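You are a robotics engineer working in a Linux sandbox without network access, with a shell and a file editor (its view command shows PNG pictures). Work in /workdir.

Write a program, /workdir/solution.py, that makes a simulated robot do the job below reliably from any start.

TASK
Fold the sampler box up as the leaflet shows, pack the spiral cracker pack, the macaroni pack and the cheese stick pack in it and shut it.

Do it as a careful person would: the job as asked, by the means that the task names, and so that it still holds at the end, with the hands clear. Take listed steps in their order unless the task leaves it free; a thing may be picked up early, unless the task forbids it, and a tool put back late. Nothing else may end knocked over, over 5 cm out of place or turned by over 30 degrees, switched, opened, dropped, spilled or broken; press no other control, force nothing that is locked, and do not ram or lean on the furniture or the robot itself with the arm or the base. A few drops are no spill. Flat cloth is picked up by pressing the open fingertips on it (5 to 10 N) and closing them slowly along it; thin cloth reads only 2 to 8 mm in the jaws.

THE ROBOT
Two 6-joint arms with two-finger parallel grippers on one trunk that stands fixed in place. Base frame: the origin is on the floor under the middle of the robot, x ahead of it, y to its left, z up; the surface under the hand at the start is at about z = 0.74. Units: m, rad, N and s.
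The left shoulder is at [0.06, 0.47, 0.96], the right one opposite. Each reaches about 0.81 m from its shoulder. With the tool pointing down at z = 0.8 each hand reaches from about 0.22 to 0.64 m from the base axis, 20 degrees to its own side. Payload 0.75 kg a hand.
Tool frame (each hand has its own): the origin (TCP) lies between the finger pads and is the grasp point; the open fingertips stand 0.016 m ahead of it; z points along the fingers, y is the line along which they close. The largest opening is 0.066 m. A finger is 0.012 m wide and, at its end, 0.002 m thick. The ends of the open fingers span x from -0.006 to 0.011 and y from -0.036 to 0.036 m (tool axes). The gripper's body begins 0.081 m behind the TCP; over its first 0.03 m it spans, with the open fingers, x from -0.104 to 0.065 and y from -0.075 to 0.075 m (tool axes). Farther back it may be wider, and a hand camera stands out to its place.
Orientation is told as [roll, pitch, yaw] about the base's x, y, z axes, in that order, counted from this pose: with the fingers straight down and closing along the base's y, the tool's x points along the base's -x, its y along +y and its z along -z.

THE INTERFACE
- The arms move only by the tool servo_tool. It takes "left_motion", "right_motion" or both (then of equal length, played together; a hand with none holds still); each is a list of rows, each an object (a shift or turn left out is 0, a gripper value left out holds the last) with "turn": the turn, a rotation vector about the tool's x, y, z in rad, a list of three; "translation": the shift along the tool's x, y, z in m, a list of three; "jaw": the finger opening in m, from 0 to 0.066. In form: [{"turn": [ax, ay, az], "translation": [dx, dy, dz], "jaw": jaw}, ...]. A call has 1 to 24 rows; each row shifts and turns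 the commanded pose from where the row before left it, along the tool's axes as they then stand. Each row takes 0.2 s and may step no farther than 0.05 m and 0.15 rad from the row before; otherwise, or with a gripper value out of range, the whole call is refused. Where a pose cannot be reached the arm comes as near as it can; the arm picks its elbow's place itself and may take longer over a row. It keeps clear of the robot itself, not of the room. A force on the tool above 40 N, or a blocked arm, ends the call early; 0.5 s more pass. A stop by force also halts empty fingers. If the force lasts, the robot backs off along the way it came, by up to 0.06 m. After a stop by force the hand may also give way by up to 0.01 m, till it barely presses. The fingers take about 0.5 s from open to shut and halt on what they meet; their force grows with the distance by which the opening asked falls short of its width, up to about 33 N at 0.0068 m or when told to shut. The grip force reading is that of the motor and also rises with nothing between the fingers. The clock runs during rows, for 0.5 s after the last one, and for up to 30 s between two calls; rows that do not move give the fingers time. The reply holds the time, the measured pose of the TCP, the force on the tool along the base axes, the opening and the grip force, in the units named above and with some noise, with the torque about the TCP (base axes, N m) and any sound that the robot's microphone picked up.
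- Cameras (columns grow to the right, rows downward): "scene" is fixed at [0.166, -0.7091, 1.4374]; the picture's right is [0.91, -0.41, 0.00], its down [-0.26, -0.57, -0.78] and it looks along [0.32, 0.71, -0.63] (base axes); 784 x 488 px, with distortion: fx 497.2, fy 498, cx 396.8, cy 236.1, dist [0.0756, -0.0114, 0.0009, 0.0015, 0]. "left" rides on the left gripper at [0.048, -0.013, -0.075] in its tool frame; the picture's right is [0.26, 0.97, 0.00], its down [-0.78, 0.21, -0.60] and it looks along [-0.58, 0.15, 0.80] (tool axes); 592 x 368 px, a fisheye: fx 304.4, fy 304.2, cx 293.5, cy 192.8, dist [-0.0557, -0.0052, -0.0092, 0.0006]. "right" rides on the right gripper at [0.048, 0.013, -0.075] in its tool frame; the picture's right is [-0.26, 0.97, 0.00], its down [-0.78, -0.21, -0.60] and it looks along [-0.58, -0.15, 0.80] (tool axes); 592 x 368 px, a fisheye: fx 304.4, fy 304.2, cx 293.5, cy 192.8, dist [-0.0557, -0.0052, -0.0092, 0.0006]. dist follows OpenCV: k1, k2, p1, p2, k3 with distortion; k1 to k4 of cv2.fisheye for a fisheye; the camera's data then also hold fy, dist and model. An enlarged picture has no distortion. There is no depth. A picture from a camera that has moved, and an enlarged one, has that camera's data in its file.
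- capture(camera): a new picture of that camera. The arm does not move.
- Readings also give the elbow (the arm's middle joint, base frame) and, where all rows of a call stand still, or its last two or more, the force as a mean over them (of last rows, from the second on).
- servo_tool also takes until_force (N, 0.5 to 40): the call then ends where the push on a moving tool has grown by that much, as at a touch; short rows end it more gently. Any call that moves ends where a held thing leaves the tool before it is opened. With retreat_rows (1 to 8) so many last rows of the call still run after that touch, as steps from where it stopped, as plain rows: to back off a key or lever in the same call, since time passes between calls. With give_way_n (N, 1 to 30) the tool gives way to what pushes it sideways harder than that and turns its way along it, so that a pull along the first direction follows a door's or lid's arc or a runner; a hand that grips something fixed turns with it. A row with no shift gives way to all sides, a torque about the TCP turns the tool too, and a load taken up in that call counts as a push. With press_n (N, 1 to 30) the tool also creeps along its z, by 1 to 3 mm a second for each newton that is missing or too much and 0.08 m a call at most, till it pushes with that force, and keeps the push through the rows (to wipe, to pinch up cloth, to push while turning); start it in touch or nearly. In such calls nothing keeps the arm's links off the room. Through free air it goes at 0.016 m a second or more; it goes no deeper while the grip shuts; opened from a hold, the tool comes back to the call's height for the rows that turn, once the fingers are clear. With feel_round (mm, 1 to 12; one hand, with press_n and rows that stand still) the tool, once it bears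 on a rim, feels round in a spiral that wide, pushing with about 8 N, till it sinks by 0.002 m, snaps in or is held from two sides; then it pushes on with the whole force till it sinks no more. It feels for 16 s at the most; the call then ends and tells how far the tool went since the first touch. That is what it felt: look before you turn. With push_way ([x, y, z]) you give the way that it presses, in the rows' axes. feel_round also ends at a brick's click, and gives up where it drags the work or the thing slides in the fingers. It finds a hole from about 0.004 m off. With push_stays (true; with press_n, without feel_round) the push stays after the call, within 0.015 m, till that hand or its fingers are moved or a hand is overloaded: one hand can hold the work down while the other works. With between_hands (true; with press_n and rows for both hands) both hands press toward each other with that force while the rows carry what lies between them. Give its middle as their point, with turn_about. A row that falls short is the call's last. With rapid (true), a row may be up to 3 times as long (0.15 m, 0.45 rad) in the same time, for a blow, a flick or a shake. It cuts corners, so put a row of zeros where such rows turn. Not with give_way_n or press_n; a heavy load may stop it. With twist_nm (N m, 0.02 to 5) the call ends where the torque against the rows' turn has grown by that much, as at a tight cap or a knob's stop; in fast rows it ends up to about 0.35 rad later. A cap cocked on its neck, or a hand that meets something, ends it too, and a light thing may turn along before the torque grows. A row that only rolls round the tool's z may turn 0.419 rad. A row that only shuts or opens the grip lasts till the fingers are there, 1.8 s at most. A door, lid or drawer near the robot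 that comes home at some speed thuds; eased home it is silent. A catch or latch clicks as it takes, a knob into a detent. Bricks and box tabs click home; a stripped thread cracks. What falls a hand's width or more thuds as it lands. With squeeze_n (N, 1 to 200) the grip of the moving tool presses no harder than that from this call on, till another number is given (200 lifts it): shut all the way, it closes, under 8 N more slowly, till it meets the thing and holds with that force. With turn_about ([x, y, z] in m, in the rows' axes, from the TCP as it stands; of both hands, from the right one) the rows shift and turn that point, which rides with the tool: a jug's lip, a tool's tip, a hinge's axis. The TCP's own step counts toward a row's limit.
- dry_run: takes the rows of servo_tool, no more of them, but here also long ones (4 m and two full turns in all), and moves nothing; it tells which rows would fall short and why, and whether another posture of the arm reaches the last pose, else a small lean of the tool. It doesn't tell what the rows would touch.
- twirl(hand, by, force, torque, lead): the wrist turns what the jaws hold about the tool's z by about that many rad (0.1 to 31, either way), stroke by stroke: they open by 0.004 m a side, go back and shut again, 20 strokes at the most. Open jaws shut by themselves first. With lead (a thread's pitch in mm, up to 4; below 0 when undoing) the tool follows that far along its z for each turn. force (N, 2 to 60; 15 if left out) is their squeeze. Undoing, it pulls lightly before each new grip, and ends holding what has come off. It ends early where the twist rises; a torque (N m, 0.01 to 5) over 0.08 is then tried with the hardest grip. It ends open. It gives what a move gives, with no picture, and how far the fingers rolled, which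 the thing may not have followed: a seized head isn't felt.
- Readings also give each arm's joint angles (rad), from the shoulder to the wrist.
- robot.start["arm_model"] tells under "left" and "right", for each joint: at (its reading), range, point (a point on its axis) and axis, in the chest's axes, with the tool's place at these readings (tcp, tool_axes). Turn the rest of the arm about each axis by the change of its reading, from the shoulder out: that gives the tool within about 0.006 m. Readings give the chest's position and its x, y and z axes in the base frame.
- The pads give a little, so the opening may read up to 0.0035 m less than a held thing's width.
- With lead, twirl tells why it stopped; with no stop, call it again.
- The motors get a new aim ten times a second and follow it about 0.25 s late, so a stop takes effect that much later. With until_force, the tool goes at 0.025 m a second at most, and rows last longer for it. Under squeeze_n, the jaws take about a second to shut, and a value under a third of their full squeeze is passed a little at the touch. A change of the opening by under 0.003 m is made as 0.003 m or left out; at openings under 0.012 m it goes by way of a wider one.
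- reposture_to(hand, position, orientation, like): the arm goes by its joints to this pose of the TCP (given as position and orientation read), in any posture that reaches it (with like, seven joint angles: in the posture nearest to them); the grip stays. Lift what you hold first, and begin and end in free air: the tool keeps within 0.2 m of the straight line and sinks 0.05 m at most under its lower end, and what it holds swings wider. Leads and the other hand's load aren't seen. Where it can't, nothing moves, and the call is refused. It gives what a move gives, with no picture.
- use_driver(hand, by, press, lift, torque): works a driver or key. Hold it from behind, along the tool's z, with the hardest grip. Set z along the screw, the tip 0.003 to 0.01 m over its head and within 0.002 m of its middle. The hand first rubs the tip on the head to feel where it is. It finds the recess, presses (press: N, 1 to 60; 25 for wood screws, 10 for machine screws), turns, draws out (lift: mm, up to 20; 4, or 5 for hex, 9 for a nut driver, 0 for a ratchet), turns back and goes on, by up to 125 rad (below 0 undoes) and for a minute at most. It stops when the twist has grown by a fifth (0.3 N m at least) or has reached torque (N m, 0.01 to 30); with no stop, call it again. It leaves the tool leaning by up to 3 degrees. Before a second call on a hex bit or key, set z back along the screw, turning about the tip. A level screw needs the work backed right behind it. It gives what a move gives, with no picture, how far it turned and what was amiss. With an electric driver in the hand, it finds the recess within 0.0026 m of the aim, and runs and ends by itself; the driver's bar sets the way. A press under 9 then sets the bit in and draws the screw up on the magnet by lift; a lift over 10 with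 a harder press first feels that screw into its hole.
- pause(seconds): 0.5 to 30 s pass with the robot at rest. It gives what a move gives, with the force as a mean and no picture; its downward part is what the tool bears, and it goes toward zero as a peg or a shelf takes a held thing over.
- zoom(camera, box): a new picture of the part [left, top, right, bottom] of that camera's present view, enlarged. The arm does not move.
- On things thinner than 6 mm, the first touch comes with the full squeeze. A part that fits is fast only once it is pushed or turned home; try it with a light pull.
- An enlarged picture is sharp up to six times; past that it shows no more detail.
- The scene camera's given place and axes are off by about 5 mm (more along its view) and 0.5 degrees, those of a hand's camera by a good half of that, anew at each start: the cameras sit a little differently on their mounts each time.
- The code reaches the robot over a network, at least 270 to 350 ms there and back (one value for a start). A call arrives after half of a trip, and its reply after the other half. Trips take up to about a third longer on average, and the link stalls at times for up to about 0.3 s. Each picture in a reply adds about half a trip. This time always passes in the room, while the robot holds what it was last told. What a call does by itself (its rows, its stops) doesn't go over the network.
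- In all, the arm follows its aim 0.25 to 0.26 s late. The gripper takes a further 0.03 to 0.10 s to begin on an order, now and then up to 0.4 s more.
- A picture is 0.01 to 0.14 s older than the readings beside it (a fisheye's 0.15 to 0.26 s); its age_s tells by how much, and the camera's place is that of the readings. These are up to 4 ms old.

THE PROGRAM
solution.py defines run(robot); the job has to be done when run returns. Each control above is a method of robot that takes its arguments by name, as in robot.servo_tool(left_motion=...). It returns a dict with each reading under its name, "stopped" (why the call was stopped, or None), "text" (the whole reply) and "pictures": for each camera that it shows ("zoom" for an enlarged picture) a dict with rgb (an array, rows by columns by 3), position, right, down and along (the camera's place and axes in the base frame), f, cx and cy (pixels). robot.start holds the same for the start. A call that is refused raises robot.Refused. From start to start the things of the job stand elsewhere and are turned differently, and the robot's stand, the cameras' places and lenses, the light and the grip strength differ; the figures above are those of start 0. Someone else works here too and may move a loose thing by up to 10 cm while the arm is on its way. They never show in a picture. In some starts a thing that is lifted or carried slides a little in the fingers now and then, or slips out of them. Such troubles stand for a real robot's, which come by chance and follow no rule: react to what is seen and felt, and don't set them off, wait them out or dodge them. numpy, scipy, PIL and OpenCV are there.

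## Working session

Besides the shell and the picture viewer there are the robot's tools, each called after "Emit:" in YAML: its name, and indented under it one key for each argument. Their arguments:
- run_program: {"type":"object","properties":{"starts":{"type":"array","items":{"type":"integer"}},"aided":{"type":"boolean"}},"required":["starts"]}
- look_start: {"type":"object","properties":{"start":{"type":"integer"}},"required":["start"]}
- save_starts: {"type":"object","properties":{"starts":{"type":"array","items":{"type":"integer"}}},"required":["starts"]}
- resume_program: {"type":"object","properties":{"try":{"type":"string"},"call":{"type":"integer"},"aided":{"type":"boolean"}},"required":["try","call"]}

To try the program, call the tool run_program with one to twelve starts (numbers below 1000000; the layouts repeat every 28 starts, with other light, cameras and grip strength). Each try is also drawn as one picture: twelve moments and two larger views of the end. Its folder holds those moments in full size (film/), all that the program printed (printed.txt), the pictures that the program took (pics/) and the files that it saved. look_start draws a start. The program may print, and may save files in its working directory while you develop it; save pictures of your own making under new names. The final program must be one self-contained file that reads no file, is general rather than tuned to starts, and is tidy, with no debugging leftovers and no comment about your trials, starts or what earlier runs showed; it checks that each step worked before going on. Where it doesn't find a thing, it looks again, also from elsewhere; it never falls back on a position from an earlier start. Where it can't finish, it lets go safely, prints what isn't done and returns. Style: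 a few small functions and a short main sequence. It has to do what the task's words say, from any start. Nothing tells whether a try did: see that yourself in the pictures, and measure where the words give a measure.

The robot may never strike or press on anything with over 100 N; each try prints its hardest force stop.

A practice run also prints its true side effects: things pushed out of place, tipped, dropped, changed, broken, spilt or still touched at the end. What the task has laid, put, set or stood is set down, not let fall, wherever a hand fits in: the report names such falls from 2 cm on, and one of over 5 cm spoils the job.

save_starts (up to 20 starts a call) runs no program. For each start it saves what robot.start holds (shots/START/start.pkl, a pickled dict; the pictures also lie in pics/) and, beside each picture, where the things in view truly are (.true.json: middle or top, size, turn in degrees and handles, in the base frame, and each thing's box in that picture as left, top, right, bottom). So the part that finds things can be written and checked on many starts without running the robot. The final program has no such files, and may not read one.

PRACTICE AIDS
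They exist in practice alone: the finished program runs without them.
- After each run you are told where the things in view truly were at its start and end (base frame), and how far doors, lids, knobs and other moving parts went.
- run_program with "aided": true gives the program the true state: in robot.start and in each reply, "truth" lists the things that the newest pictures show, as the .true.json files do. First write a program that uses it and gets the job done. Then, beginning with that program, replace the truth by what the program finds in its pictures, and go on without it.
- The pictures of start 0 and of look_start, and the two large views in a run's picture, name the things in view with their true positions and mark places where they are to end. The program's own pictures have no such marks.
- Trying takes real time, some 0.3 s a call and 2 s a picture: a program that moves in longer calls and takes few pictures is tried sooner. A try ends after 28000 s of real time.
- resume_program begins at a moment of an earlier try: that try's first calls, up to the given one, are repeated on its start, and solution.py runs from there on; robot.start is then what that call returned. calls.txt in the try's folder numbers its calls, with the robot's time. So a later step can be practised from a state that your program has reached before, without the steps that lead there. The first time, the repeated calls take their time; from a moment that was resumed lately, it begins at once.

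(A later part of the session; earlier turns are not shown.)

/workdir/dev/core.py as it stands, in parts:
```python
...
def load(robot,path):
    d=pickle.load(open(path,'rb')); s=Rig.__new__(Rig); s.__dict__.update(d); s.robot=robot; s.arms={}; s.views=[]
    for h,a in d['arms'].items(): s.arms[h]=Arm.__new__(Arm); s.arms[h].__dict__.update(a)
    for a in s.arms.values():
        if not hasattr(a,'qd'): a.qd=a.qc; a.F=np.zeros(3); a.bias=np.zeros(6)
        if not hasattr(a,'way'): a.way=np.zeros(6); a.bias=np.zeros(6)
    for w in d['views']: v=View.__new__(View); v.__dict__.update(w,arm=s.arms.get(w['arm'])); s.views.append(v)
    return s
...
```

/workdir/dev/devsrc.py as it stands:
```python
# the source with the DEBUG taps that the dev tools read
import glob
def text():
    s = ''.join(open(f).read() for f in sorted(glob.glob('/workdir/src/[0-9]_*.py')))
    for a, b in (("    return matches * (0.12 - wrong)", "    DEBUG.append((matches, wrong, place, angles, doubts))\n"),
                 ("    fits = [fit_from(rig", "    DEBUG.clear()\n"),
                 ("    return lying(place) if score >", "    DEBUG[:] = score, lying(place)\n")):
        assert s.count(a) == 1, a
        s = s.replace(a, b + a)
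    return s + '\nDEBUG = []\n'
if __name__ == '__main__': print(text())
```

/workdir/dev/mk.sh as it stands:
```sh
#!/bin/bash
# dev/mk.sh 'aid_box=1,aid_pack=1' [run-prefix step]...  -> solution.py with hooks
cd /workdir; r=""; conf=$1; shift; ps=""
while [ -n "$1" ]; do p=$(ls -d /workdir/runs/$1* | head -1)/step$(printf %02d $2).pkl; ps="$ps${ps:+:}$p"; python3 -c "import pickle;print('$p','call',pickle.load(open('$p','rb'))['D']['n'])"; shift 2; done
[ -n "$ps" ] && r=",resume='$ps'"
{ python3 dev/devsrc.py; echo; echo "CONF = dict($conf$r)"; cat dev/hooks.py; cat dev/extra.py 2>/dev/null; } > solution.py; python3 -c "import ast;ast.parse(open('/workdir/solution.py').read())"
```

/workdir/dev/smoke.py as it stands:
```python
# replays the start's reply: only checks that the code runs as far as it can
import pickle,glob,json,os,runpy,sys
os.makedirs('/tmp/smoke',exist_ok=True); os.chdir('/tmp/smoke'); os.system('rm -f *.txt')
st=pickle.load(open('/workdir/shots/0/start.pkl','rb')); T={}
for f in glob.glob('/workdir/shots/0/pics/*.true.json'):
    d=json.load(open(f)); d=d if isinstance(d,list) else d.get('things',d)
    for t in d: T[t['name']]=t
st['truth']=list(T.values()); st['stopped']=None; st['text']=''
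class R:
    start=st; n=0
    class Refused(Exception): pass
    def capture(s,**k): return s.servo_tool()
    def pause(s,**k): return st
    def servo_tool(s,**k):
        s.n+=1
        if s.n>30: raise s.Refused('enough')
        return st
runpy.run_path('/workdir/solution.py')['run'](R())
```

View /workdir/pics/ends_077.png

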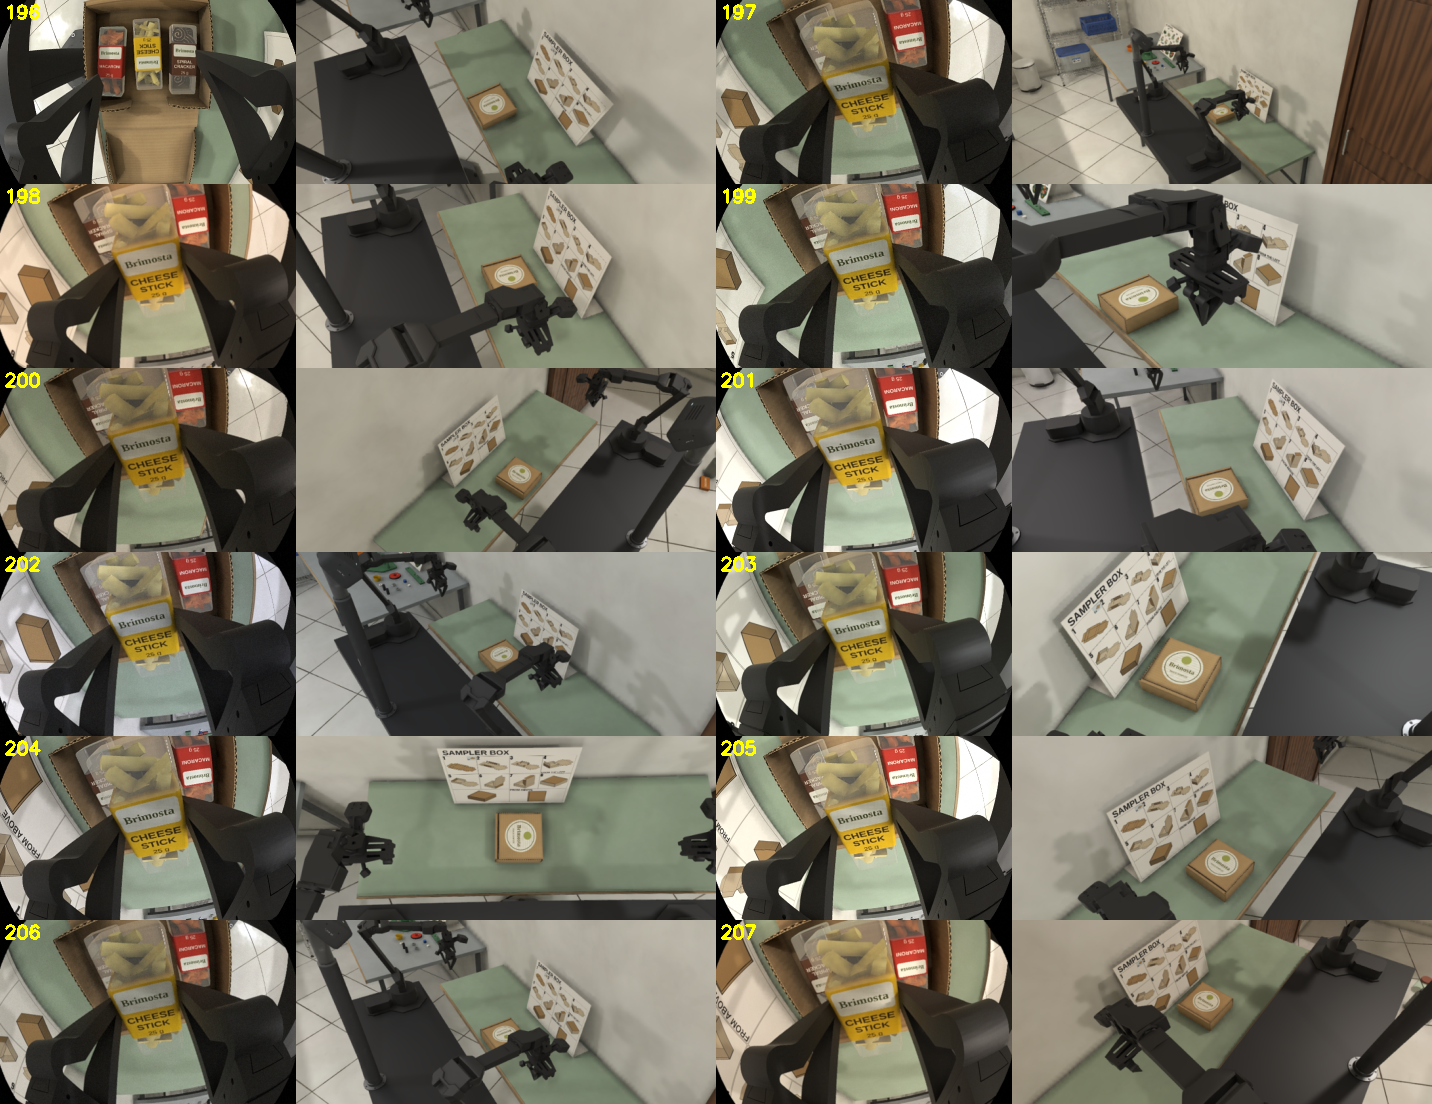

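```bash
cd /workdir && cat > dev/ends.py <<'E'
# montage: the last look into the open box (largest share of all three labels, pack not in hand), and the final film frame
import sys,glob,cv2,numpy as np,json,os
rows=[]
for r in sorted(glob.glob('/workdir/runs/'+sys.argv[1]+'*')):
    pics=sorted(glob.glob(r+'/pics/*.png'),key=lambda p:int(os.path.basename(p).split('_')[0]))
    best=None
    for p in pics[-14:]:
        d=json.load(open(p[:-3]+'json')); im=cv2.imread(p)
        pos,al=np.array(d['position']),np.array(d['along'])
        t=np.log((cv2.blur(im,(3,3)).astype(np.float32)+1))
        red=((t[...,2]-t[...,1])>0.95).sum(); yel=((t[...,1]-t[...,0])>1.1).sum()
        s=min(red,yel)*(pos[2]>0.97)
        if best is None or s>best[0]: best=(s,p,im)
    a=cv2.resize(best[2][0:300,100:500],(266,200),interpolation=cv2.INTER_AREA)
    cv2.putText(a,r.split('start')[1]+' #'+os.path.basename(best[1])[:3],(4,18),0,0.6,(0,255,255),2)
    rows.append(a)
while len(rows)%4: rows.append(rows[0]*0)
cv2.imwrite('/workdir/pics/ends_%s.png'%sys.argv[1],np.vstack([np.hstack(rows[i:i+4]) for i in range(0,len(rows),4)]))
E
python3 dev/ends.py 077
```

```text
(no output)
```

View /workdir/pics/ends_077.png

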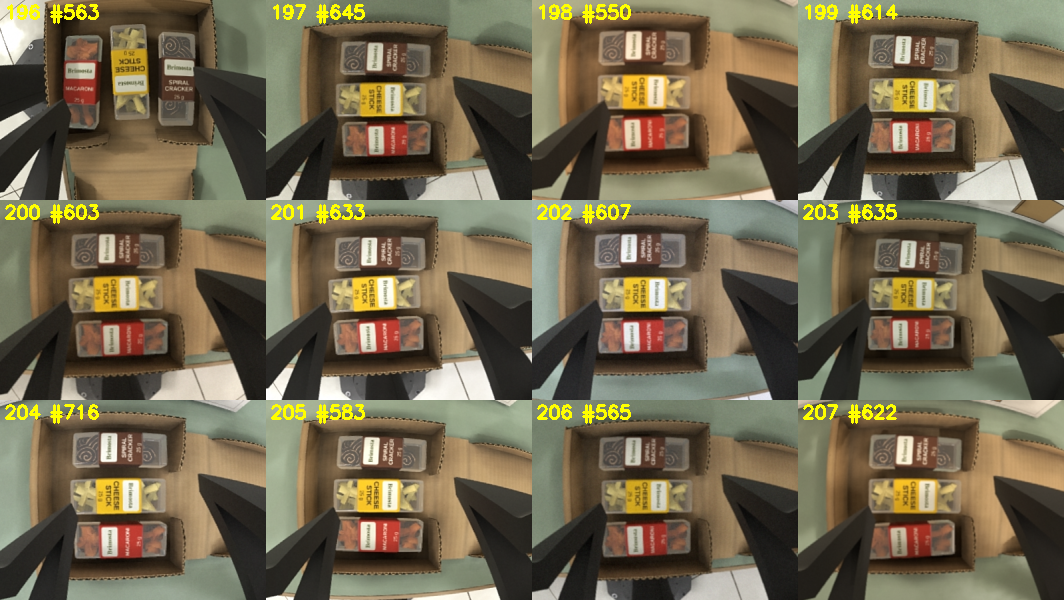

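```bash
cd /workdir && dev/mk.sh 'aid_box=0,aid_pack=0' && python3 dev/smoke.py | tail -1; ls dev/extra.py 2>&1
```

```text
stopped enough
ls: cannot access 'dev/extra.py': No such file or directory
```

Emit:
run_program:
  starts: [208,209,210,211,212,213,214,215,216,217,218,219]
  aided: true

```text
start 208: the program ran to its end; ended at 1775 s after 830 calls; force stops 1, the hardest at 42 N; side effects: none; picture: runs/078_start208/film.png
truly, at the start (base frame, m): sampler box middle [0.395, 0.148, 0.741], turned -177.0 degrees; spiral cracker pack middle [0.578, 0.425, 0.754], turned -36.0 degrees; sampler box inside top [0.395, 0.146, 0.743], turned -177.0 degrees; macaroni pack middle [0.415, 0.44, 0.754], turned -98.0 degrees; cheese stick pack middle [0.515, -0.332, 0.754], turned 9.0 degrees; sampler box inner wall middle [0.387, 0.312, 0.741], turned to -0.0 degrees (shut 90.0, open 0.0); sampler box wall top middle [0.388, 0.284, 0.741], turned to -0.0 degrees (shut 90.0, open 0.0); sampler box front wall middle [0.39, 0.255, 0.741], turned to -0.0 degrees (shut 90.0, open 0.0); sampler box right front ear middle [0.278, 0.25, 0.741], turned to -0.0 degrees (shut 90.0, open 0.0); sampler box right lid wing middle [0.304, -0.069, 0.741], turned to 0.0 degrees (shut 90.0, open 0.0); sampler box left front ear middle [0.502, 0.26, 0.741], turned to -0.0 degrees (shut 90.0, open 0.0); sampler box right back ear middle [0.288, 0.036, 0.741], turned to 0.0 degrees (shut 90.0, open 0.0); sampler box lid middle [0.405, -0.061, 0.741], turned to 0.0 degrees (shut 90.0, open 0.0); sampler box back wall middle [0.4, 0.041, 0.741], turned to -0.0 degrees (shut 90.0, open 0.0); sampler box right side middle [0.283, 0.142, 0.741], turned to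 0.0 degrees (shut 90.0, open 0.0); sampler box left side middle [0.507, 0.153, 0.741], turned to 0.0 degrees (shut 90.0, open 0.0)
truly, at the end (base frame, m): sampler box middle [0.4, 0.061, 0.742], turned 178.0 degrees; spiral cracker pack middle [0.578, 0.425, 0.754], turned -36.0 degrees; sampler box inside top [0.4, 0.059, 0.743], turned 178.0 degrees; macaroni pack middle [0.415, 0.44, 0.754], turned -98.0 degrees; cheese stick pack middle [0.575, -0.376, 0.754], turned 10.0 degrees; sampler box right back ear middle [0.34, -0.015, 0.766], turned to 92.0 degrees (shut 90.0, open 0.0); sampler box right side middle [0.314, 0.063, 0.767], turned to 91.9 degrees (shut 90.0, open 0.0); sampler box left back ear middle [0.455, -0.018, 0.766], turned to 92.6 degrees (shut 90.0, open 0.0); sampler box left side middle [0.486, 0.058, 0.767], turned to 91.3 degrees (shut 90.0, open 0.0); sampler box right front ear middle [0.346, 0.139, 0.766], turned to 92.4 degrees (shut 90.0, open 0.0); sampler box back wall middle [0.397, -0.046, 0.742], turned to -0.0 degrees (shut 90.0, open 0.0); sampler box left front ear middle [0.459, 0.141, 0.766], turned to 83.3 degrees (shut 90.0, open 0.0); sampler box front wall middle [0.403, 0.168, 0.742], turned to -0.1 degrees (shut 90.0, open 0.0); sampler box wall top middle [0.404, 0.197, 0.742], turned to -0.3 degrees (shut 90.0, open 0.0); sampler box inner wall middle [0.404, 0.218, 0.76], turned to 46.7 degrees (shut 90.0, open 0.0); sampler box lid middle [0.394, -0.148, 0.741], turned to 0.0 degrees (shut 90.0, open 0.0)
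truly, parts that move: sampler box inner wall turns from 90 (shut) to 0 (open) degrees: -0 at the start, -0 to 117.9 on the way, 46.7 at the end; sampler box wall top turns from 90 (shut) to 0 (open) degrees: -0 at the start, -4.9 to 14.6 on the way, -0.3 at the end; sampler box front wall turns from 90 (shut) to 0 (open) degrees: -0 at the start, -7.3 to 1.7 on the way, -0.1 at the end; sampler box right front ear turns from 90 (shut) to 0 (open) degrees: -0 at the start, -76.4 to 156.7 on the way, 92.4 at the end; sampler box right lid wing turns from 90 (shut) to 0 (open) degrees: 0 at the start, 0 to 0.7 on the way, 0.6 at the end; sampler box left front ear turns from 90 (shut) to 0 (open) degrees: -0 at the start, -78.7 to 156.9 on the way, 83.3 at the end; sampler box right back ear turns from 90 (shut) to 0 (open) degrees: 0 at the start, -76.4 to 156.9 on the way, 92 at the end; sampler box lid turns from 90 (shut) to 0 (open) degrees: 0 at the start, -0.4 to 4.1 on the way, 0 at the end
stopped the box does not slide into place

start 209: the program ran to its end; ended at 1317 s after 590 calls; force stops 0; side effects: none; picture: runs/078_start209/film.png
truly, at the start (base frame, m): sampler box middle [0.411, 0.001, 0.741], turned -179.0 degrees; spiral cracker pack middle [0.624, 0.186, 0.754], turned 34.0 degrees; sampler box inside top [0.411, -0.001, 0.743], turned -179.0 degrees; macaroni pack middle [0.476, 0.299, 0.754], turned 73.0 degrees; cheese stick pack middle [0.37, -0.385, 0.754], turned -119.0 degrees; sampler box right front ear middle [0.298, 0.107, 0.741], turned to -0.0 degrees (shut 90.0, open 0.0); sampler box wall top middle [0.409, 0.137, 0.741], turned to -0.0 degrees (shut 90.0, open 0.0); sampler box front wall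 middle [0.41, 0.108, 0.741], turned to -0.0 degrees (shut 90.0, open 0.0); sampler box inner wall middle [0.409, 0.166, 0.741], turned to -0.0 degrees (shut 90.0, open 0.0); sampler box right side middle [0.299, -0.001, 0.741], turned to 0.0 degrees (shut 90.0, open 0.0); sampler box right back ear middle [0.301, -0.107, 0.741], turned to 0.0 degrees (shut 90.0, open 0.0); sampler box right lid wing middle [0.312, -0.213, 0.741], turned to 0.0 degrees (shut 90.0, open 0.0); sampler box back wall middle [0.413, -0.106, 0.741], turned to -0.0 degrees (shut 90.0, open 0.0); sampler box lid middle [0.414, -0.208, 0.741], turned to 0.0 degrees (shut 90.0, open 0.0); sampler box left front ear middle [0.522, 0.11, 0.741], turned to -0.0 degrees (shut 90.0, open 0.0); sampler box left side middle [0.523, 0.002, 0.741], turned to 0.0 degrees (shut 90.0, open 0.0)
truly, at the end (base frame, m): sampler box inside top [0.418, 0.016, 0.743], turned 179.0 degrees; sampler box wall top middle [0.42, 0.096, 0.792], turned to 91.7 degrees (shut 90.0, open 0.0); sampler box front wall middle [0.42, 0.099, 0.767], turned to 89.5 degrees (shut 90.0, open 0.0); sampler box inner wall middle [0.42, 0.092, 0.767], turned to 87.5 degrees (shut 90.0, open 0.0); sampler box lid flap middle [0.42, 0.088, 0.767], turned to 85.6 degrees (shut 90.0, open 0.0); sampler box back wall middle [0.417, -0.065, 0.767], turned to 87.7 degrees (shut 90.0, open 0.0)
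truly, parts that move: sampler box right front ear turns from 90 (shut) to 0 (open) degrees: -0 at the start, -76.4 to 153.8 on the way, 89.6 at the end; sampler box wall top turns from 90 (shut) to 0 (open) degrees: -0 at the start, -0.8 to 95 on the way, 91.7 at the end; sampler box front wall turns from 90 (shut) to 0 (open) degrees: -0 at the start, -5.1 to 90.6 on the way, 89.5 at the end; sampler box inner wall turns from 90 (shut) to 0 (open) degrees: -0 at the start, -0 to 135.6 on the way, 87.5 at the end; sampler box right side turns from 90 (shut) to 0 (open) degrees: 0 at the start, 0 to 160.3 on the way, 91.3 at the end; sampler box right back ear turns from 90 (shut) to 0 (open) degrees: 0 at the start, -76.4 to 158.4 on the way, 89.5 at the end; sampler box right lid wing turns from 90 (shut) to 0 (open) degrees: 0 at the start, 0 to 172 on the way, 95.7 at the end; sampler box back wall turns from 90 (shut) to 0 (open) degrees: -0 at the start, -3.8 to 90.6 on the way, 87.7 at the end
done

start 210: the program ran to its end; ended at 1282 s after 601 calls; force stops 0; side effects: none; picture: runs/078_start210/film.png
truly, at the start (base frame, m): sampler box middle [0.433, 0.016, 0.741], turned 179.0 degrees; spiral cracker pack middle [0.594, 0.229, 0.754], turned -2.0 degrees; sampler box inside top [0.433, 0.014, 0.743], turned 179.0 degrees; macaroni pack middle [0.429, 0.326, 0.754], turned -68.0 degrees; cheese stick pack middle [0.544, -0.369, 0.754], turned -123.0 degrees; sampler box right back ear middle [0.318, -0.088, 0.741], turned to 0.0 degrees (shut 90.0, open 0.0); sampler box inner wall middle [0.437, 0.18, 0.741], turned to -0.0 degrees (shut 90.0, open 0.0); sampler box right lid wing middle [0.326, -0.194, 0.741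], turned to 0.0 degrees (shut 90.0, open 0.0); sampler box right front ear middle [0.324, 0.126, 0.741], turned to -0.0 degrees (shut 90.0, open 0.0); sampler box back wall middle [0.43, -0.092, 0.741], turned to -0.0 degrees (shut 90.0, open 0.0); sampler box wall top middle [0.437, 0.152, 0.741], turned to -0.0 degrees (shut 90.0, open 0.0); sampler box front wall middle [0.436, 0.123, 0.741], turned to -0.0 degrees (shut 90.0, open 0.0); sampler box lid middle [0.428, -0.194, 0.741], turned to 0.0 degrees (shut 90.0, open 0.0); sampler box right side middle [0.321, 0.018, 0.741], turned to -0.0 degrees (shut 90.0, open 0.0); sampler box lid flap middle [0.425, -0.291, 0.741], turned to 0.0 degrees (shut 90.0, open 0.0); sampler box left back ear middle [0.542, -0.094, 0.741], turned to 0.0 degrees (shut 90.0, open 0.0)
truly, at the end (base frame, m): sampler box inside top [0.41, 0.03, 0.743], turned -179.0 degrees; sampler box wall top middle [0.409, 0.11, 0.792], turned to 92.6 degrees (shut 90.0, open 0.0); sampler box front wall middle [0.409, 0.114, 0.767], turned to 89.5 degrees (shut 90.0, open 0.0); sampler box inner wall middle [0.409, 0.107, 0.767], turned to 86.6 degrees (shut 90.0, open 0.0); sampler box lid flap middle [0.409, 0.102, 0.768], turned to 86.2 degrees (shut 90.0, open 0.0)
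truly, parts that move: sampler box right back ear turns from 90 (shut) to 0 (open) degrees: 0 at the start, -76 to 156.8 on the way, 89.5 at the end; sampler box inner wall turns from 90 (shut) to 0 (open) degrees: -0 at the start, -0 to 131.7 on the way, 86.6 at the end; sampler box right lid wing turns from 90 (shut) to 0 (open) degrees: 0 at the start, 0 to 172 on the way, 96.4 at the end; sampler box right front ear turns from 90 (shut) to 0 (open) degrees: -0 at the start, -76.1 to 156.1 on the way, 89.6 at the end; sampler box back wall turns from 90 (shut) to 0 (open) degrees: -0 at the start, -6.8 to 90.6 on the way, 87.6 at the end; sampler box wall top turns from 90 (shut) to 0 (open) degrees: -0 at the start, -0.7 to 94.6 on the way, 92.6 at the end; sampler box front wall turns from 90 (shut) to 0 (open) degrees: -0 at the start, -6.9 to 90.7 on the way, 89.5 at the end; sampler box lid turns from 90 (shut) to 0 (open) degrees: 0 at the start, -1.3 to 93.5 on the way, 93.5 at the end
done

start 211: the program ran to its end; ended at 1569 s after 697 calls; force stops 0; side effects: none; picture: runs/078_start211/film.png
truly, at the start (base frame, m): sampler box middle [0.47, 0.006, 0.741], turned 163.0 degrees; spiral cracker pack middle [0.634, 0.306, 0.754], turned 145.0 degrees; sampler box inside top [0.469, 0.004, 0.743], turned 163.0 degrees; macaroni pack middle [0.409, 0.263, 0.754], turned -73.0 degrees; cheese stick pack middle [0.499, -0.454, 0.754], turned -21.0 degrees; sampler box right back ear middle [0.332, -0.065, 0.741], turned to 0.0 degrees (shut 90.0, open 0.0); sampler box right lid wing middle [0.312, -0.169, 0.741], turned to 0.0 degrees (shut 90.0, open 0.0); sampler box back wall middle [0.439, -0.097, 0.741], turned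 to -0.0 degrees (shut 90.0, open 0.0); sampler box lid middle [0.41, -0.195, 0.741], turned to 0.0 degrees (shut 90.0, open 0.0); sampler box right side middle [0.362, 0.038, 0.741], turned to 0.0 degrees (shut 90.0, open 0.0); sampler box lid flap middle [0.382, -0.288, 0.741], turned to 0.0 degrees (shut 90.0, open 0.0); sampler box left back ear middle [0.546, -0.129, 0.741], turned to 0.0 degrees (shut 90.0, open 0.0); sampler box right front ear middle [0.393, 0.141, 0.741], turned to -0.0 degrees (shut 90.0, open 0.0); sampler box left lid wing middle [0.506, -0.227, 0.741], turned to 0.0 degrees (shut 90.0, open 0.0); sampler box left side middle [0.577, -0.027, 0.741], turned to 0.0 degrees (shut 90.0, open 0.0); sampler box front wall middle [0.5, 0.108, 0.741], turned to -0.0 degrees (shut 90.0, open 0.0)
truly, at the end (base frame, m): sampler box middle [0.433, 0.171, 0.741], turned 161.0 degrees; spiral cracker pack middle [0.494, 0.161, 0.757], turned -22.0 degrees; macaroni pack middle [0.383, 0.186, 0.757], turned -21.0 degrees; cheese stick pack middle [0.435, 0.158, 0.757], turned 161.0 degrees; sampler box lid flap middle [0.366, -0.028, 0.916], turned to 4.0 degrees (shut 90.0, open 0.0); sampler box right lid wing middle [0.305, 0.057, 0.842], turned to 81.0 degrees (shut 90.0, open 0.0); sampler box lid middle [0.38, 0.015, 0.83], turned to 37.5 degrees (shut 90.0, open 0.0); sampler box left lid wing middle [0.464, 0.003, 0.842], turned to 85.3 degrees (shut 90.0, open 0.0); sampler box back wall middle [0.399, 0.071, 0.752], turned to 24.2 degrees (shut 90.0, open 0.0); sampler box right back ear middle [0.354, 0.116, 0.766], turned to 92.7 degrees (shut 90.0, open 0.0); sampler box right side middle [0.352, 0.198, 0.767], turned to 91.5 degrees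 (shut 90.0, open 0.0); sampler box left side middle [0.515, 0.143, 0.767], turned to 91.5 degrees (shut 90.0, open 0.0); sampler box leaflet middle [0.693, -0.1, 0.89], turned -90.0 degrees; sampler box wall top middle [0.459, 0.245, 0.792], turned to 91.9 degrees (shut 90.0, open 0.0); sampler box inner wall middle [0.457, 0.241, 0.767], turned to 87.3 degrees (shut 90.0, open 0.0)
truly, parts that move: sampler box right back ear turns from 90 (shut) to 0 (open) degrees: 0 at the start, -75.9 to 158.9 on the way, 92.7 at the end; sampler box right lid wing turns from 90 (shut) to 0 (open) degrees: 0 at the start, 0 to 172 on the way, 81 at the end; sampler box back wall turns from 90 (shut) to 0 (open) degrees: -0 at the start, -6.1 to 90.6 on the way, 24.2 at the end; sampler box lid turns from 90 (shut) to 0 (open) degrees: 0 at the start, -1.2 to 89.3 on the way, 37.5 at the end; sampler box right side turns from 90 (shut) to 0 (open) degrees: 0 at the start, 0 to 160.1 on the way, 91.5 at the end; sampler box lid flap turns from 90 (shut) to 0 (open) degrees: 0 at the start, -13.4 to 100.1 on the way, 4 at the end; sampler box left back ear turns from 90 (shut) to 0 (open) degrees: 0 at the start, -78.8 to 159.2 on the way, 92.9 at the end; sampler box right front ear turns from 90 (shut) to 0 (open) degrees: -0 at the start, -75.9 to 155.7 on the way, 89.6 at the end
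stopped the box cannot be made out

start 212: the program ran to its end; ended at 1547 s after 680 calls; force stops 0; side effects: none; picture: runs/078_start212/film.png
truly, at the start (base frame, m): sampler box middle [0.346, -0.025, 0.741], turned 180.0 degrees; spiral cracker pack middle [0.519, 0.247, 0.754], turned 56.0 degrees; sampler box inside top [0.346, -0.027, 0.743], turned 180.0 degrees; macaroni pack middle [0.366, 0.296, 0.754], turned 24.0 degrees; cheese stick pack middle [0.546, -0.395, 0.754], turned -146.0 degrees; sampler box back wall middle [0.345, -0.132, 0.741], turned to -0.0 degrees (shut 90.0, open 0.0); sampler box right back ear middle [0.233, -0.131, 0.741], turned to 0.0 degrees (shut 90.0, open 0.0); sampler box lid middle [0.345, -0.234, 0.741], turned to 0.0 degrees (shut 90.0, open 0.0); sampler box left back ear middle [0.457, -0.133, 0.741], turned to 0.0 degrees (shut 90.0, open 0.0); sampler box right side middle [0.234, -0.024, 0.741], turned to 0.0 degrees (shut 90.0, open 0.0); sampler box leaflet middle [0.588, -0.098, 0.89], turned -92.0 degrees; sampler box right lid wing middle [0.243, -0.237, 0.741], turned to 0.0 degrees (shut 90.0, open 0.0); sampler box left side middle [0.458, -0.026, 0.741], turned to 0.0 degrees (shut 90.0, open 0.0); sampler box left lid wing middle [0.446, -0.238, 0.741], turned to 0.0 degrees (shut 90.0, open 0.0); sampler box inner wall middle [0.348, 0.14, 0.741], turned to -0.0 degrees (shut 90.0, open 0.0); sampler box wall top middle [0.347, 0.111, 0.741], turned to -0.0 degrees (shut 90.0, open 0.0)
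truly, at the end (base frame, m): sampler box inside top [0.408, 0.028, 0.743], turned -180.0 degrees; sampler box wall top middle [0.408, 0.108, 0.792], turned to 92.7 degrees (shut 90.0, open 0.0); sampler box front wall middle [0.408, 0.112, 0.767], turned to 89.5 degrees (shut 90.0, open 0.0); sampler box inner wall middle [0.408, 0.105, 0.767], turned to 86.5 degrees (shut 90.0, open 0.0); sampler box lid flap middle [0.408, 0.1, 0.771], turned to 87.1 degrees (shut 90.0, open 0.0)
truly, parts that move: sampler box back wall turns from 90 (shut) to 0 (open) degrees: -0 at the start, -5.4 to 90.6 on the way, 87.5 at the end; sampler box right back ear turns from 90 (shut) to 0 (open) degrees: 0 at the start, -72.4 to 155.7 on the way, 89.5 at the end; sampler box lid turns from 90 (shut) to 0 (open) degrees: 0 at the start, -1.3 to 92.5 on the way, 92.5 at the end; sampler box left back ear turns from 90 (shut) to 0 (open) degrees: 0 at the start, -78.1 to 158.2 on the way, 93.5 at the end; sampler box right side turns from 90 (shut) to 0 (open) degrees: 0 at the start, 0 to 159 on the way, 91.4 at the end; sampler box right lid wing turns from 90 (shut) to 0 (open) degrees: 0 at the start, 0 to 172 on the way, 96.7 at the end; sampler box left side turns from 90 (shut) to 0 (open) degrees: 0 at the start, 0 to 160.8 on the way, 91.4 at the end; sampler box left lid wing turns from 90 (shut) to 0 (open) degrees: 0 at the start, 0 to 172 on the way, 96.8 at the end
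done

start 213: the program ran to its end; ended at 1247 s after 573 calls; force stops 0; side effects: none; picture: runs/078_start213/film.png
truly, at the start (base frame, m): sampler box middle [0.46, 0.099, 0.741], turned 167.0 degrees; spiral cracker pack middle [0.603, 0.347, 0.754], turned 152.0 degrees; sampler box inside top [0.46, 0.097, 0.743], turned 167.0 degrees; macaroni pack middle [0.374, 0.441, 0.754], turned 17.0 degrees; cheese stick pack middle [0.397, -0.296, 0.754], turned 68.0 degrees; sampler box right front ear middle [0.375, 0.229, 0.741], turned to -0.0 degrees (shut 90.0, open 0.0); sampler box inner wall middle [0.497, 0.259, 0.741], turned to -0.0 degrees (shut 90.0, open 0.0); sampler box wall top middle [0.49, 0.232, 0.741], turned to -0.0 degrees (shut 90.0, open 0.0); sampler box front wall middle [0.484, 0.204, 0.741], turned to -0.0 degrees (shut 90.0, open 0.0); sampler box right side middle [0.351, 0.124, 0.741], turned to 0.0 degrees (shut 90.0, open 0.0); sampler box right lid wing middle [0.314, -0.086, 0.741], turned to 0.0 degrees (shut 90.0, open 0.0); sampler box right back ear middle [0.328, 0.02, 0.741], turned to 0.0 degrees (shut 90.0, open 0.0); sampler box left front ear middle [0.593, 0.179, 0.741], turned to -0.0 degrees (shut 90.0, open 0.0); sampler box lid middle [0.414, -0.105, 0.741], turned to -0.0 degrees (shut 90.0, open 0.0); sampler box back wall middle [0.437, -0.006, 0.741], turned to -0.0 degrees (shut 90.0, open 0.0); sampler box lid flap middle [0.393, -0.2, 0.741], turned to 0.0 degrees (shut 90.0, open 0.0)
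truly, at the end (base frame, m): sampler box inside top [0.409, 0.03, 0.743], turned 180.0 degrees; sampler box wall top middle [0.409, 0.111, 0.792], turned to 92.7 degrees (shut 90.0, open 0.0); sampler box front wall middle [0.409, 0.114, 0.767], turned to 89.5 degrees (shut 90.0, open 0.0); sampler box lid flap middle [0.409, 0.102, 0.775], turned to 88.5 degrees (shut 90.0, open 0.0); sampler box inner wall middle [0.409, 0.107, 0.767], turned to 86.5 degrees (shut 90.0, open 0.0)
truly, parts that move: sampler box right front ear turns from 90 (shut) to 0 (open) degrees: -0 at the start, -77.1 to 156.6 on the way, 89.6 at the end; sampler box inner wall turns from 90 (shut) to 0 (open) degrees: -0 at the start, -0 to 131.2 on the way, 86.5 at the end; sampler box wall top turns from 90 (shut) to 0 (open) degrees: -0 at the start, -0.4 to 94.8 on the way, 92.7 at the end; sampler box front wall turns from 90 (shut) to 0 (open) degrees: -0 at the start, -5.8 to 90.7 on the way, 89.5 at the end; sampler box right side turns from 90 (shut) to 0 (open) degrees: 0 at the start, 0 to 160.5 on the way, 91.5 at the end; sampler box right lid wing turns from 90 (shut) to 0 (open) degrees: 0 at the start, 0 to 172 on the way, 96.6 at the end; sampler box right back ear turns from 90 (shut) to 0 (open) degrees: 0 at the start, -77.1 to 156.2 on the way, 91.6 at the end; sampler box left front ear turns from 90 (shut) to 0 (open) degrees: -0 at the start, -78.6 to 156.2 on the way, 89.6 at the end
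done

start 214: the program ran to its end; ended at 1198 s after 530 calls; force stops 0; side effects: none; picture: runs/078_start214/film.png
truly, at the start (base frame, m): sampler box middle [0.472, 0.084, 0.741], turned 156.0 degrees; spiral cracker pack middle [0.58, 0.353, 0.754], turned 163.0 degrees; sampler box inside top [0.472, 0.082, 0.743], turned 156.0 degrees; macaroni pack middle [0.474, 0.429, 0.754], turned 101.0 degrees; cheese stick pack middle [0.56, -0.4, 0.754], turned 91.0 degrees; sampler box right front ear middle [0.413, 0.227, 0.741], turned to -0.0 degrees (shut 90.0, open 0.0); sampler box right side middle [0.37, 0.129, 0.741], turned to 0.0 degrees (shut 90.0, open 0.0); sampler box right lid wing middle [0.294, -0.07, 0.741], turned to 0.0 degrees (shut 90.0, open 0.0); sampler box lid middle [0.388, -0.108, 0.741], turned to 0.0 degrees (shut 90.0, open 0.0); sampler box back wall middle [0.429, -0.015, 0.741], turned to -0.0 degrees (shut 90.0, open 0.0); sampler box right back ear middle [0.327, 0.031, 0.741], turned to 0.0 degrees (shut 90.0, open 0.0); sampler box front wall middle [0.515, 0.182, 0.741], turned to -0.0 degrees (shut 90.0, open 0.0); sampler box wall top middle [0.527, 0.208, 0.741], turned to -0.0 degrees (shut 90.0, open 0.0); sampler box lid flap middle [0.349, -0.197, 0.741], turned to 0.0 degrees (shut 90.0, open 0.0); sampler box inner wall middle [0.538, 0.234, 0.741], turned to -0.0 degrees (shut 90.0, open 0.0); sampler box left lid wing middle [0.48, -0.152, 0.741], turned to 0.0 degrees (shut 90.0, open 0.0)
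truly, at the end (base frame, m): sampler box inside top [0.415, 0.032, 0.743], turned 180.0 degrees; sampler box wall top middle [0.416, 0.112, 0.792], turned to 92.8 degrees (shut 90.0, open 0.0); sampler box front wall middle [0.416, 0.115, 0.767], turned to 89.5 degrees (shut 90.0, open 0.0); sampler box inner wall middle [0.416, 0.108, 0.767], turned to 86.4 degrees (shut 90.0, open 0.0); sampler box lid flap middle [0.416, 0.104, 0.769], turned to 86.5 degrees (shut 90.0, open 0.0)
truly, parts that move: sampler box right front ear turns from 90 (shut) to 0 (open) degrees: -0 at the start, -76.4 to 156 on the way, 89.6 at the end; sampler box right side turns from 90 (shut) to 0 (open) degrees: 0 at the start, 0 to 160.2 on the way, 90.8 at the end; sampler box right lid wing turns from 90 (shut) to 0 (open) degrees: 0 at the start, 0 to 172 on the way, 96.7 at the end; sampler box lid turns from 90 (shut) to 0 (open) degrees: 0 at the start, -1.3 to 93.2 on the way, 93.2 at the end; sampler box back wall turns from 90 (shut) to 0 (open) degrees: -0 at the start, -4.9 to 90.6 on the way, 87.6 at the end; sampler box right back ear turns from 90 (shut) to 0 (open) degrees: 0 at the start, -76.3 to 157.9 on the way, 89.5 at the end; sampler box front wall turns from 90 (shut) to 0 (open) degrees: -0 at the start, -7.2 to 90.6 on the way, 89.5 at the end; sampler box wall top turns from 90 (shut) to 0 (open) degrees: -0 at the start, -0.4 to 95 on the way, 92.8 at the end
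done

start 215: the program ran to its end; ended at 1260 s after 564 calls; force stops 0; side effects: none; picture: runs/078_start215/film.png
truly, at the start (base frame, m): sampler box middle [0.447, 0.062, 0.741], turned 170.0 degrees; spiral cracker pack middle [0.648, 0.252, 0.754], turned 125.0 degrees; sampler box inside top [0.446, 0.06, 0.743], turned 170.0 degrees; macaroni pack middle [0.477, 0.414, 0.754], turned 103.0 degrees; cheese stick pack middle [0.435, -0.39, 0.754], turned 75.0 degrees; sampler box right lid wing middle [0.308, -0.129, 0.741], turned to 0.0 degrees (shut 90.0, open 0.0); sampler box right back ear middle [0.317, -0.023, 0.741], turned to 0.0 degrees (shut 90.0, open 0.0); sampler box lid middle [0.409, -0.144, 0.741], turned to 0.0 degrees (shut 90.0, open 0.0); sampler box back wall middle [0.427, -0.044, 0.741], turned to -0.0 degrees (shut 90.0, open 0.0); sampler box lid flap middle [0.392, -0.24, 0.741], turned to 0.0 degrees (shut 90.0, open 0.0); sampler box right side middle [0.336, 0.082, 0.741], turned to 0.0 degrees (shut 90.0, open 0.0); sampler box left lid wing middle [0.509, -0.165, 0.741], turned to 0.0 degrees (shut 90.0, open 0.0); sampler box left back ear middle [0.538, -0.063, 0.741], turned to 0.0 degrees (shut 90.0, open 0.0); sampler box right front ear middle [0.356, 0.188, 0.741], turned to -0.0 degrees (shut 90.0, open 0.0); sampler box inner wall middle [0.476, 0.224, 0.741], turned to -0.0 degrees (shut 90.0, open 0.0); sampler box wall top middle [0.471, 0.196, 0.741], turned to -0.0 degrees (shut 90.0, open 0.0)
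truly, at the end (base frame, m): sampler box inside top [0.416, 0.021, 0.743], turned 179.0 degrees; sampler box wall top middle [0.418, 0.101, 0.792], turned to 92.4 degrees (shut 90.0, open 0.0); sampler box front wall middle [0.418, 0.104, 0.767], turned to 89.5 degrees (shut 90.0, open 0.0); sampler box inner wall middle [0.417, 0.097, 0.767], turned to 86.8 degrees (shut 90.0, open 0.0); sampler box lid flap middle [0.417, 0.093, 0.771], turned to 87.1 degrees (shut 90.0, open 0.0)
truly, parts that move: sampler box right lid wing turns from 90 (shut) to 0 (open) degrees: 0 at the start, 0 to 172 on the way, 96.6 at the end; sampler box right back ear turns from 90 (shut) to 0 (open) degrees: 0 at the start, -76.4 to 157.6 on the way, 89.5 at the end; sampler box lid turns from 90 (shut) to 0 (open) degrees: 0 at the start, -1.2 to 92.6 on the way, 92.6 at the end; sampler box back wall turns from 90 (shut) to 0 (open) degrees: -0 at the start, -6.8 to 90.6 on the way, 87.6 at the end; sampler box lid flap turns from 90 (shut) to 0 (open) degrees: 0 at the start, 0 to 106.8 on the way, 87.1 at the end; sampler box right side turns from 90 (shut) to 0 (open) degrees: 0 at the start, 0 to 160.3 on the way, 91.4 at the end; sampler box left lid wing turns from 90 (shut) to 0 (open) degrees: 0 at the start, 0 to 172 on the way, 96.9 at the end; sampler box left back ear turns from 90 (shut) to 0 (open) degrees: 0 at the start, -78.2 to 158.3 on the way, 93.6 at the end
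done

start 216: the program ran to its end; ended at 1957 s after 924 calls; force stops 0; side effects: sampler back is still touched; picture: runs/078_start216/film.png
truly, at the start (base frame, m): sampler box middle [0.488, 0.056, 0.741], turned 162.0 degrees; spiral cracker pack middle [0.636, 0.332, 0.754], turned -15.0 degrees; sampler box inside top [0.488, 0.054, 0.743], turned 162.0 degrees; macaroni pack middle [0.457, 0.359, 0.754], turned -73.0 degrees; cheese stick pack middle [0.549, -0.431, 0.754], turned 154.0 degrees; sampler box right lid wing middle [0.327, -0.116, 0.741], turned to 0.0 degrees (shut 90.0, open 0.0); sampler box lid middle [0.425, -0.143, 0.741], turned to -0.0 degrees (shut 90.0, open 0.0); sampler box right back ear middle [0.349, -0.012, 0.741], turned to 0.0 degrees (shut 90.0, open 0.0); sampler box lid flap middle [0.395, -0.236, 0.741], turned to 0.0 degrees (shut 90.0, open 0.0); sampler box right front ear middle [0.414, 0.193, 0.741], turned to -0.0 degrees (shut 90.0, open 0.0); sampler box back wall middle [0.456, -0.046, 0.741], turned to -0.0 degrees (shut 90.0, open 0.0); sampler box right side middle [0.381, 0.09, 0.741], turned to -0.0 degrees (shut 90.0, open 0.0); sampler box left lid wing middle [0.52, -0.177, 0.741], turned to 0.0 degrees (shut 90.0, open 0.0); sampler box wall top middle [0.53, 0.186, 0.741], turned to -0.0 degrees (shut 90.0, open 0.0); sampler box front wall middle [0.521, 0.158, 0.741], turned to -0.0 degrees (shut 90.0, open 0.0); sampler box inner wall middle [0.538, 0.213, 0.741], turned to -0.0 degrees (shut 90.0, open 0.0)
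truly, at the end (base frame, m): sampler box middle [0.424, 0.047, 0.741], turned -176.0 degrees; spiral cracker pack middle [0.636, 0.332, 0.754], turned -15.0 degrees; sampler box inside top [0.424, 0.045, 0.743], turned -176.0 degrees; macaroni pack middle [0.457, 0.359, 0.754], turned -73.0 degrees; cheese stick pack middle [0.549, -0.431, 0.754], turned 154.0 degrees; sampler box back wall middle [0.431, -0.06, 0.741], turned to -0.0 degrees (shut 90.0, open 0.0); sampler box inner wall middle [0.413, 0.196, 0.765], turned to 64.6 degrees (shut 90.0, open 0.0); sampler box left back ear middle [0.486, -0.026, 0.766], turned to 93.1 degrees (shut 90.0, open 0.0); sampler box right back ear middle [0.371, -0.034, 0.767], turned to 92.6 degrees (shut 90.0, open 0.0); sampler box wall top middle [0.414, 0.183, 0.742], turned to 2.2 degrees (shut 90.0, open 0.0); sampler box front wall middle [0.416, 0.154, 0.742], turned to -0.0 degrees (shut 90.0, open 0.0); sampler box lid middle [0.438, -0.162, 0.742], turned to 0.3 degrees (shut 90.0, open 0.0); sampler box right front ear middle [0.361, 0.119, 0.767], turned to 92.8 degrees (shut 90.0, open 0.0); sampler box left front ear middle [0.475, 0.128, 0.766], turned to 91.9 degrees (shut 90.0, open 0.0); sampler box right lid wing middle [0.337, -0.172, 0.742], turned to 0.2 degrees (shut 90.0, open 0.0); sampler box left lid wing middle [0.54, -0.158, 0.742], turned to 0.4 degrees (shut 90.0, open 0.0)
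truly, parts that move: sampler box right lid wing turns from 90 (shut) to 0 (open) degrees: 0 at the start, 0 to 0.2 on the way, 0.2 at the end; sampler box lid turns from 90 (shut) to 0 (open) degrees: -0 at the start, -0.5 to 4.7 on the way, 0.3 at the end; sampler box right back ear turns from 90 (shut) to 0 (open) degrees: 0 at the start, -74.4 to 158.4 on the way, 92.6 at the end; sampler box lid flap turns from 90 (shut) to 0 (open) degrees: 0 at the start, 0 to 0.5 on the way, 0.3 at the end; sampler box right front ear turns from 90 (shut) to 0 (open) degrees: -0 at the start, -74.5 to 156.8 on the way, 92.8 at the end; sampler box back wall turns from 90 (shut) to 0 (open) degrees: -0 at the start, -6.1 to 1.4 on the way, -0 at the end; sampler box right side turns from 90 (shut) to 0 (open) degrees: -0 at the start, -0 to 159.7 on the way, 90.6 at the end; sampler box left lid wing turns from 90 (shut) to 0 (open) degrees: 0 at the start, 0 to 0.6 on the way, 0.4 at the end
stopped the inner wall slips out of the pinch

start 217: the program ran to its end; ended at 1342 s after 613 calls; force stops 1, the hardest at 40 N; side effects: none; picture: runs/078_start217/film.png
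truly, at the start (base frame, m): sampler box middle [0.389, -0.079, 0.741], turned 171.0 degrees; spiral cracker pack middle [0.451, 0.159, 0.754], turned 73.0 degrees; sampler box inside top [0.389, -0.081, 0.743], turned 171.0 degrees; macaroni pack middle [0.332, 0.266, 0.754], turned -89.0 degrees; cheese stick pack middle [0.469, -0.445, 0.754], turned -67.0 degrees; sampler box right front ear middle [0.297, 0.046, 0.741], turned to -0.0 degrees (shut 90.0, open 0.0); sampler box inner wall middle [0.416, 0.083, 0.741], turned to -0.0 degrees (shut 90.0, open 0.0); sampler box wall top middle [0.412, 0.055, 0.741], turned to -0.0 degrees (shut 90.0, open 0.0); sampler box right back ear middle [0.261, -0.166, 0.741], turned to 0.0 degrees (shut 90.0, open 0.0); sampler box back wall middle [0.372, -0.185, 0.741], turned to -0.0 degrees (shut 90.0, open 0.0); sampler box front wall middle [0.407, 0.027, 0.741], turned to -0.0 degrees (shut 90.0, open 0.0); sampler box right side middle [0.279, -0.06, 0.741], turned to 0.0 degrees (shut 90.0, open 0.0); sampler box right lid wing middle [0.254, -0.272, 0.741], turned to 0.0 degrees (shut 90.0, open 0.0); sampler box lid middle [0.355, -0.285, 0.741], turned to 0.0 degrees (shut 90.0, open 0.0); sampler box leaflet middle [0.591, -0.074, 0.89], turned -91.0 degrees; sampler box left back ear middle [0.482, -0.203, 0.741], turned to 0.0 degrees (shut 90.0, open 0.0)
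truly, at the end (base frame, m): sampler box middle [0.409, 0.034, 0.741], turned 179.0 degrees; sampler box inside top [0.409, 0.032, 0.743], turned 179.0 degrees; sampler box wall top middle [0.411, 0.112, 0.792], turned to 92.3 degrees (shut 90.0, open 0.0); sampler box front wall middle [0.411, 0.116, 0.767], turned to 89.5 degrees (shut 90.0, open 0.0); sampler box lid flap middle [0.411, 0.104, 0.774], turned to 87.8 degrees (shut 90.0, open 0.0); sampler box inner wall middle [0.411, 0.109, 0.767], turned to 86.9 degrees (shut 90.0, open 0.0)
truly, parts that move: sampler box right front ear turns from 90 (shut) to 0 (open) degrees: -0 at the start, -76.9 to 157.8 on the way, 89.6 at the end; sampler box inner wall turns from 90 (shut) to 0 (open) degrees: -0 at the start, -0 to 137.5 on the way, 86.9 at the end; sampler box wall top turns from 90 (shut) to 0 (open) degrees: -0 at the start, -0.4 to 95 on the way, 92.3 at the end; sampler box right back ear turns from 90 (shut) to 0 (open) degrees: 0 at the start, -76.9 to 158.7 on the way, 89.5 at the end; sampler box back wall turns from 90 (shut) to 0 (open) degrees: -0 at the start, -2.7 to 90.6 on the way, 87.5 at the end; sampler box front wall turns from 90 (shut) to 0 (open) degrees: -0 at the start, -6.7 to 90.7 on the way, 89.5 at the end; sampler box right side turns from 90 (shut) to 0 (open) degrees: 0 at the start, 0 to 160.4 on the way, 91.4 at the end; sampler box right lid wing turns from 90 (shut) to 0 (open) degrees: 0 at the start, 0 to 172 on the way, 96.6 at the end
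done

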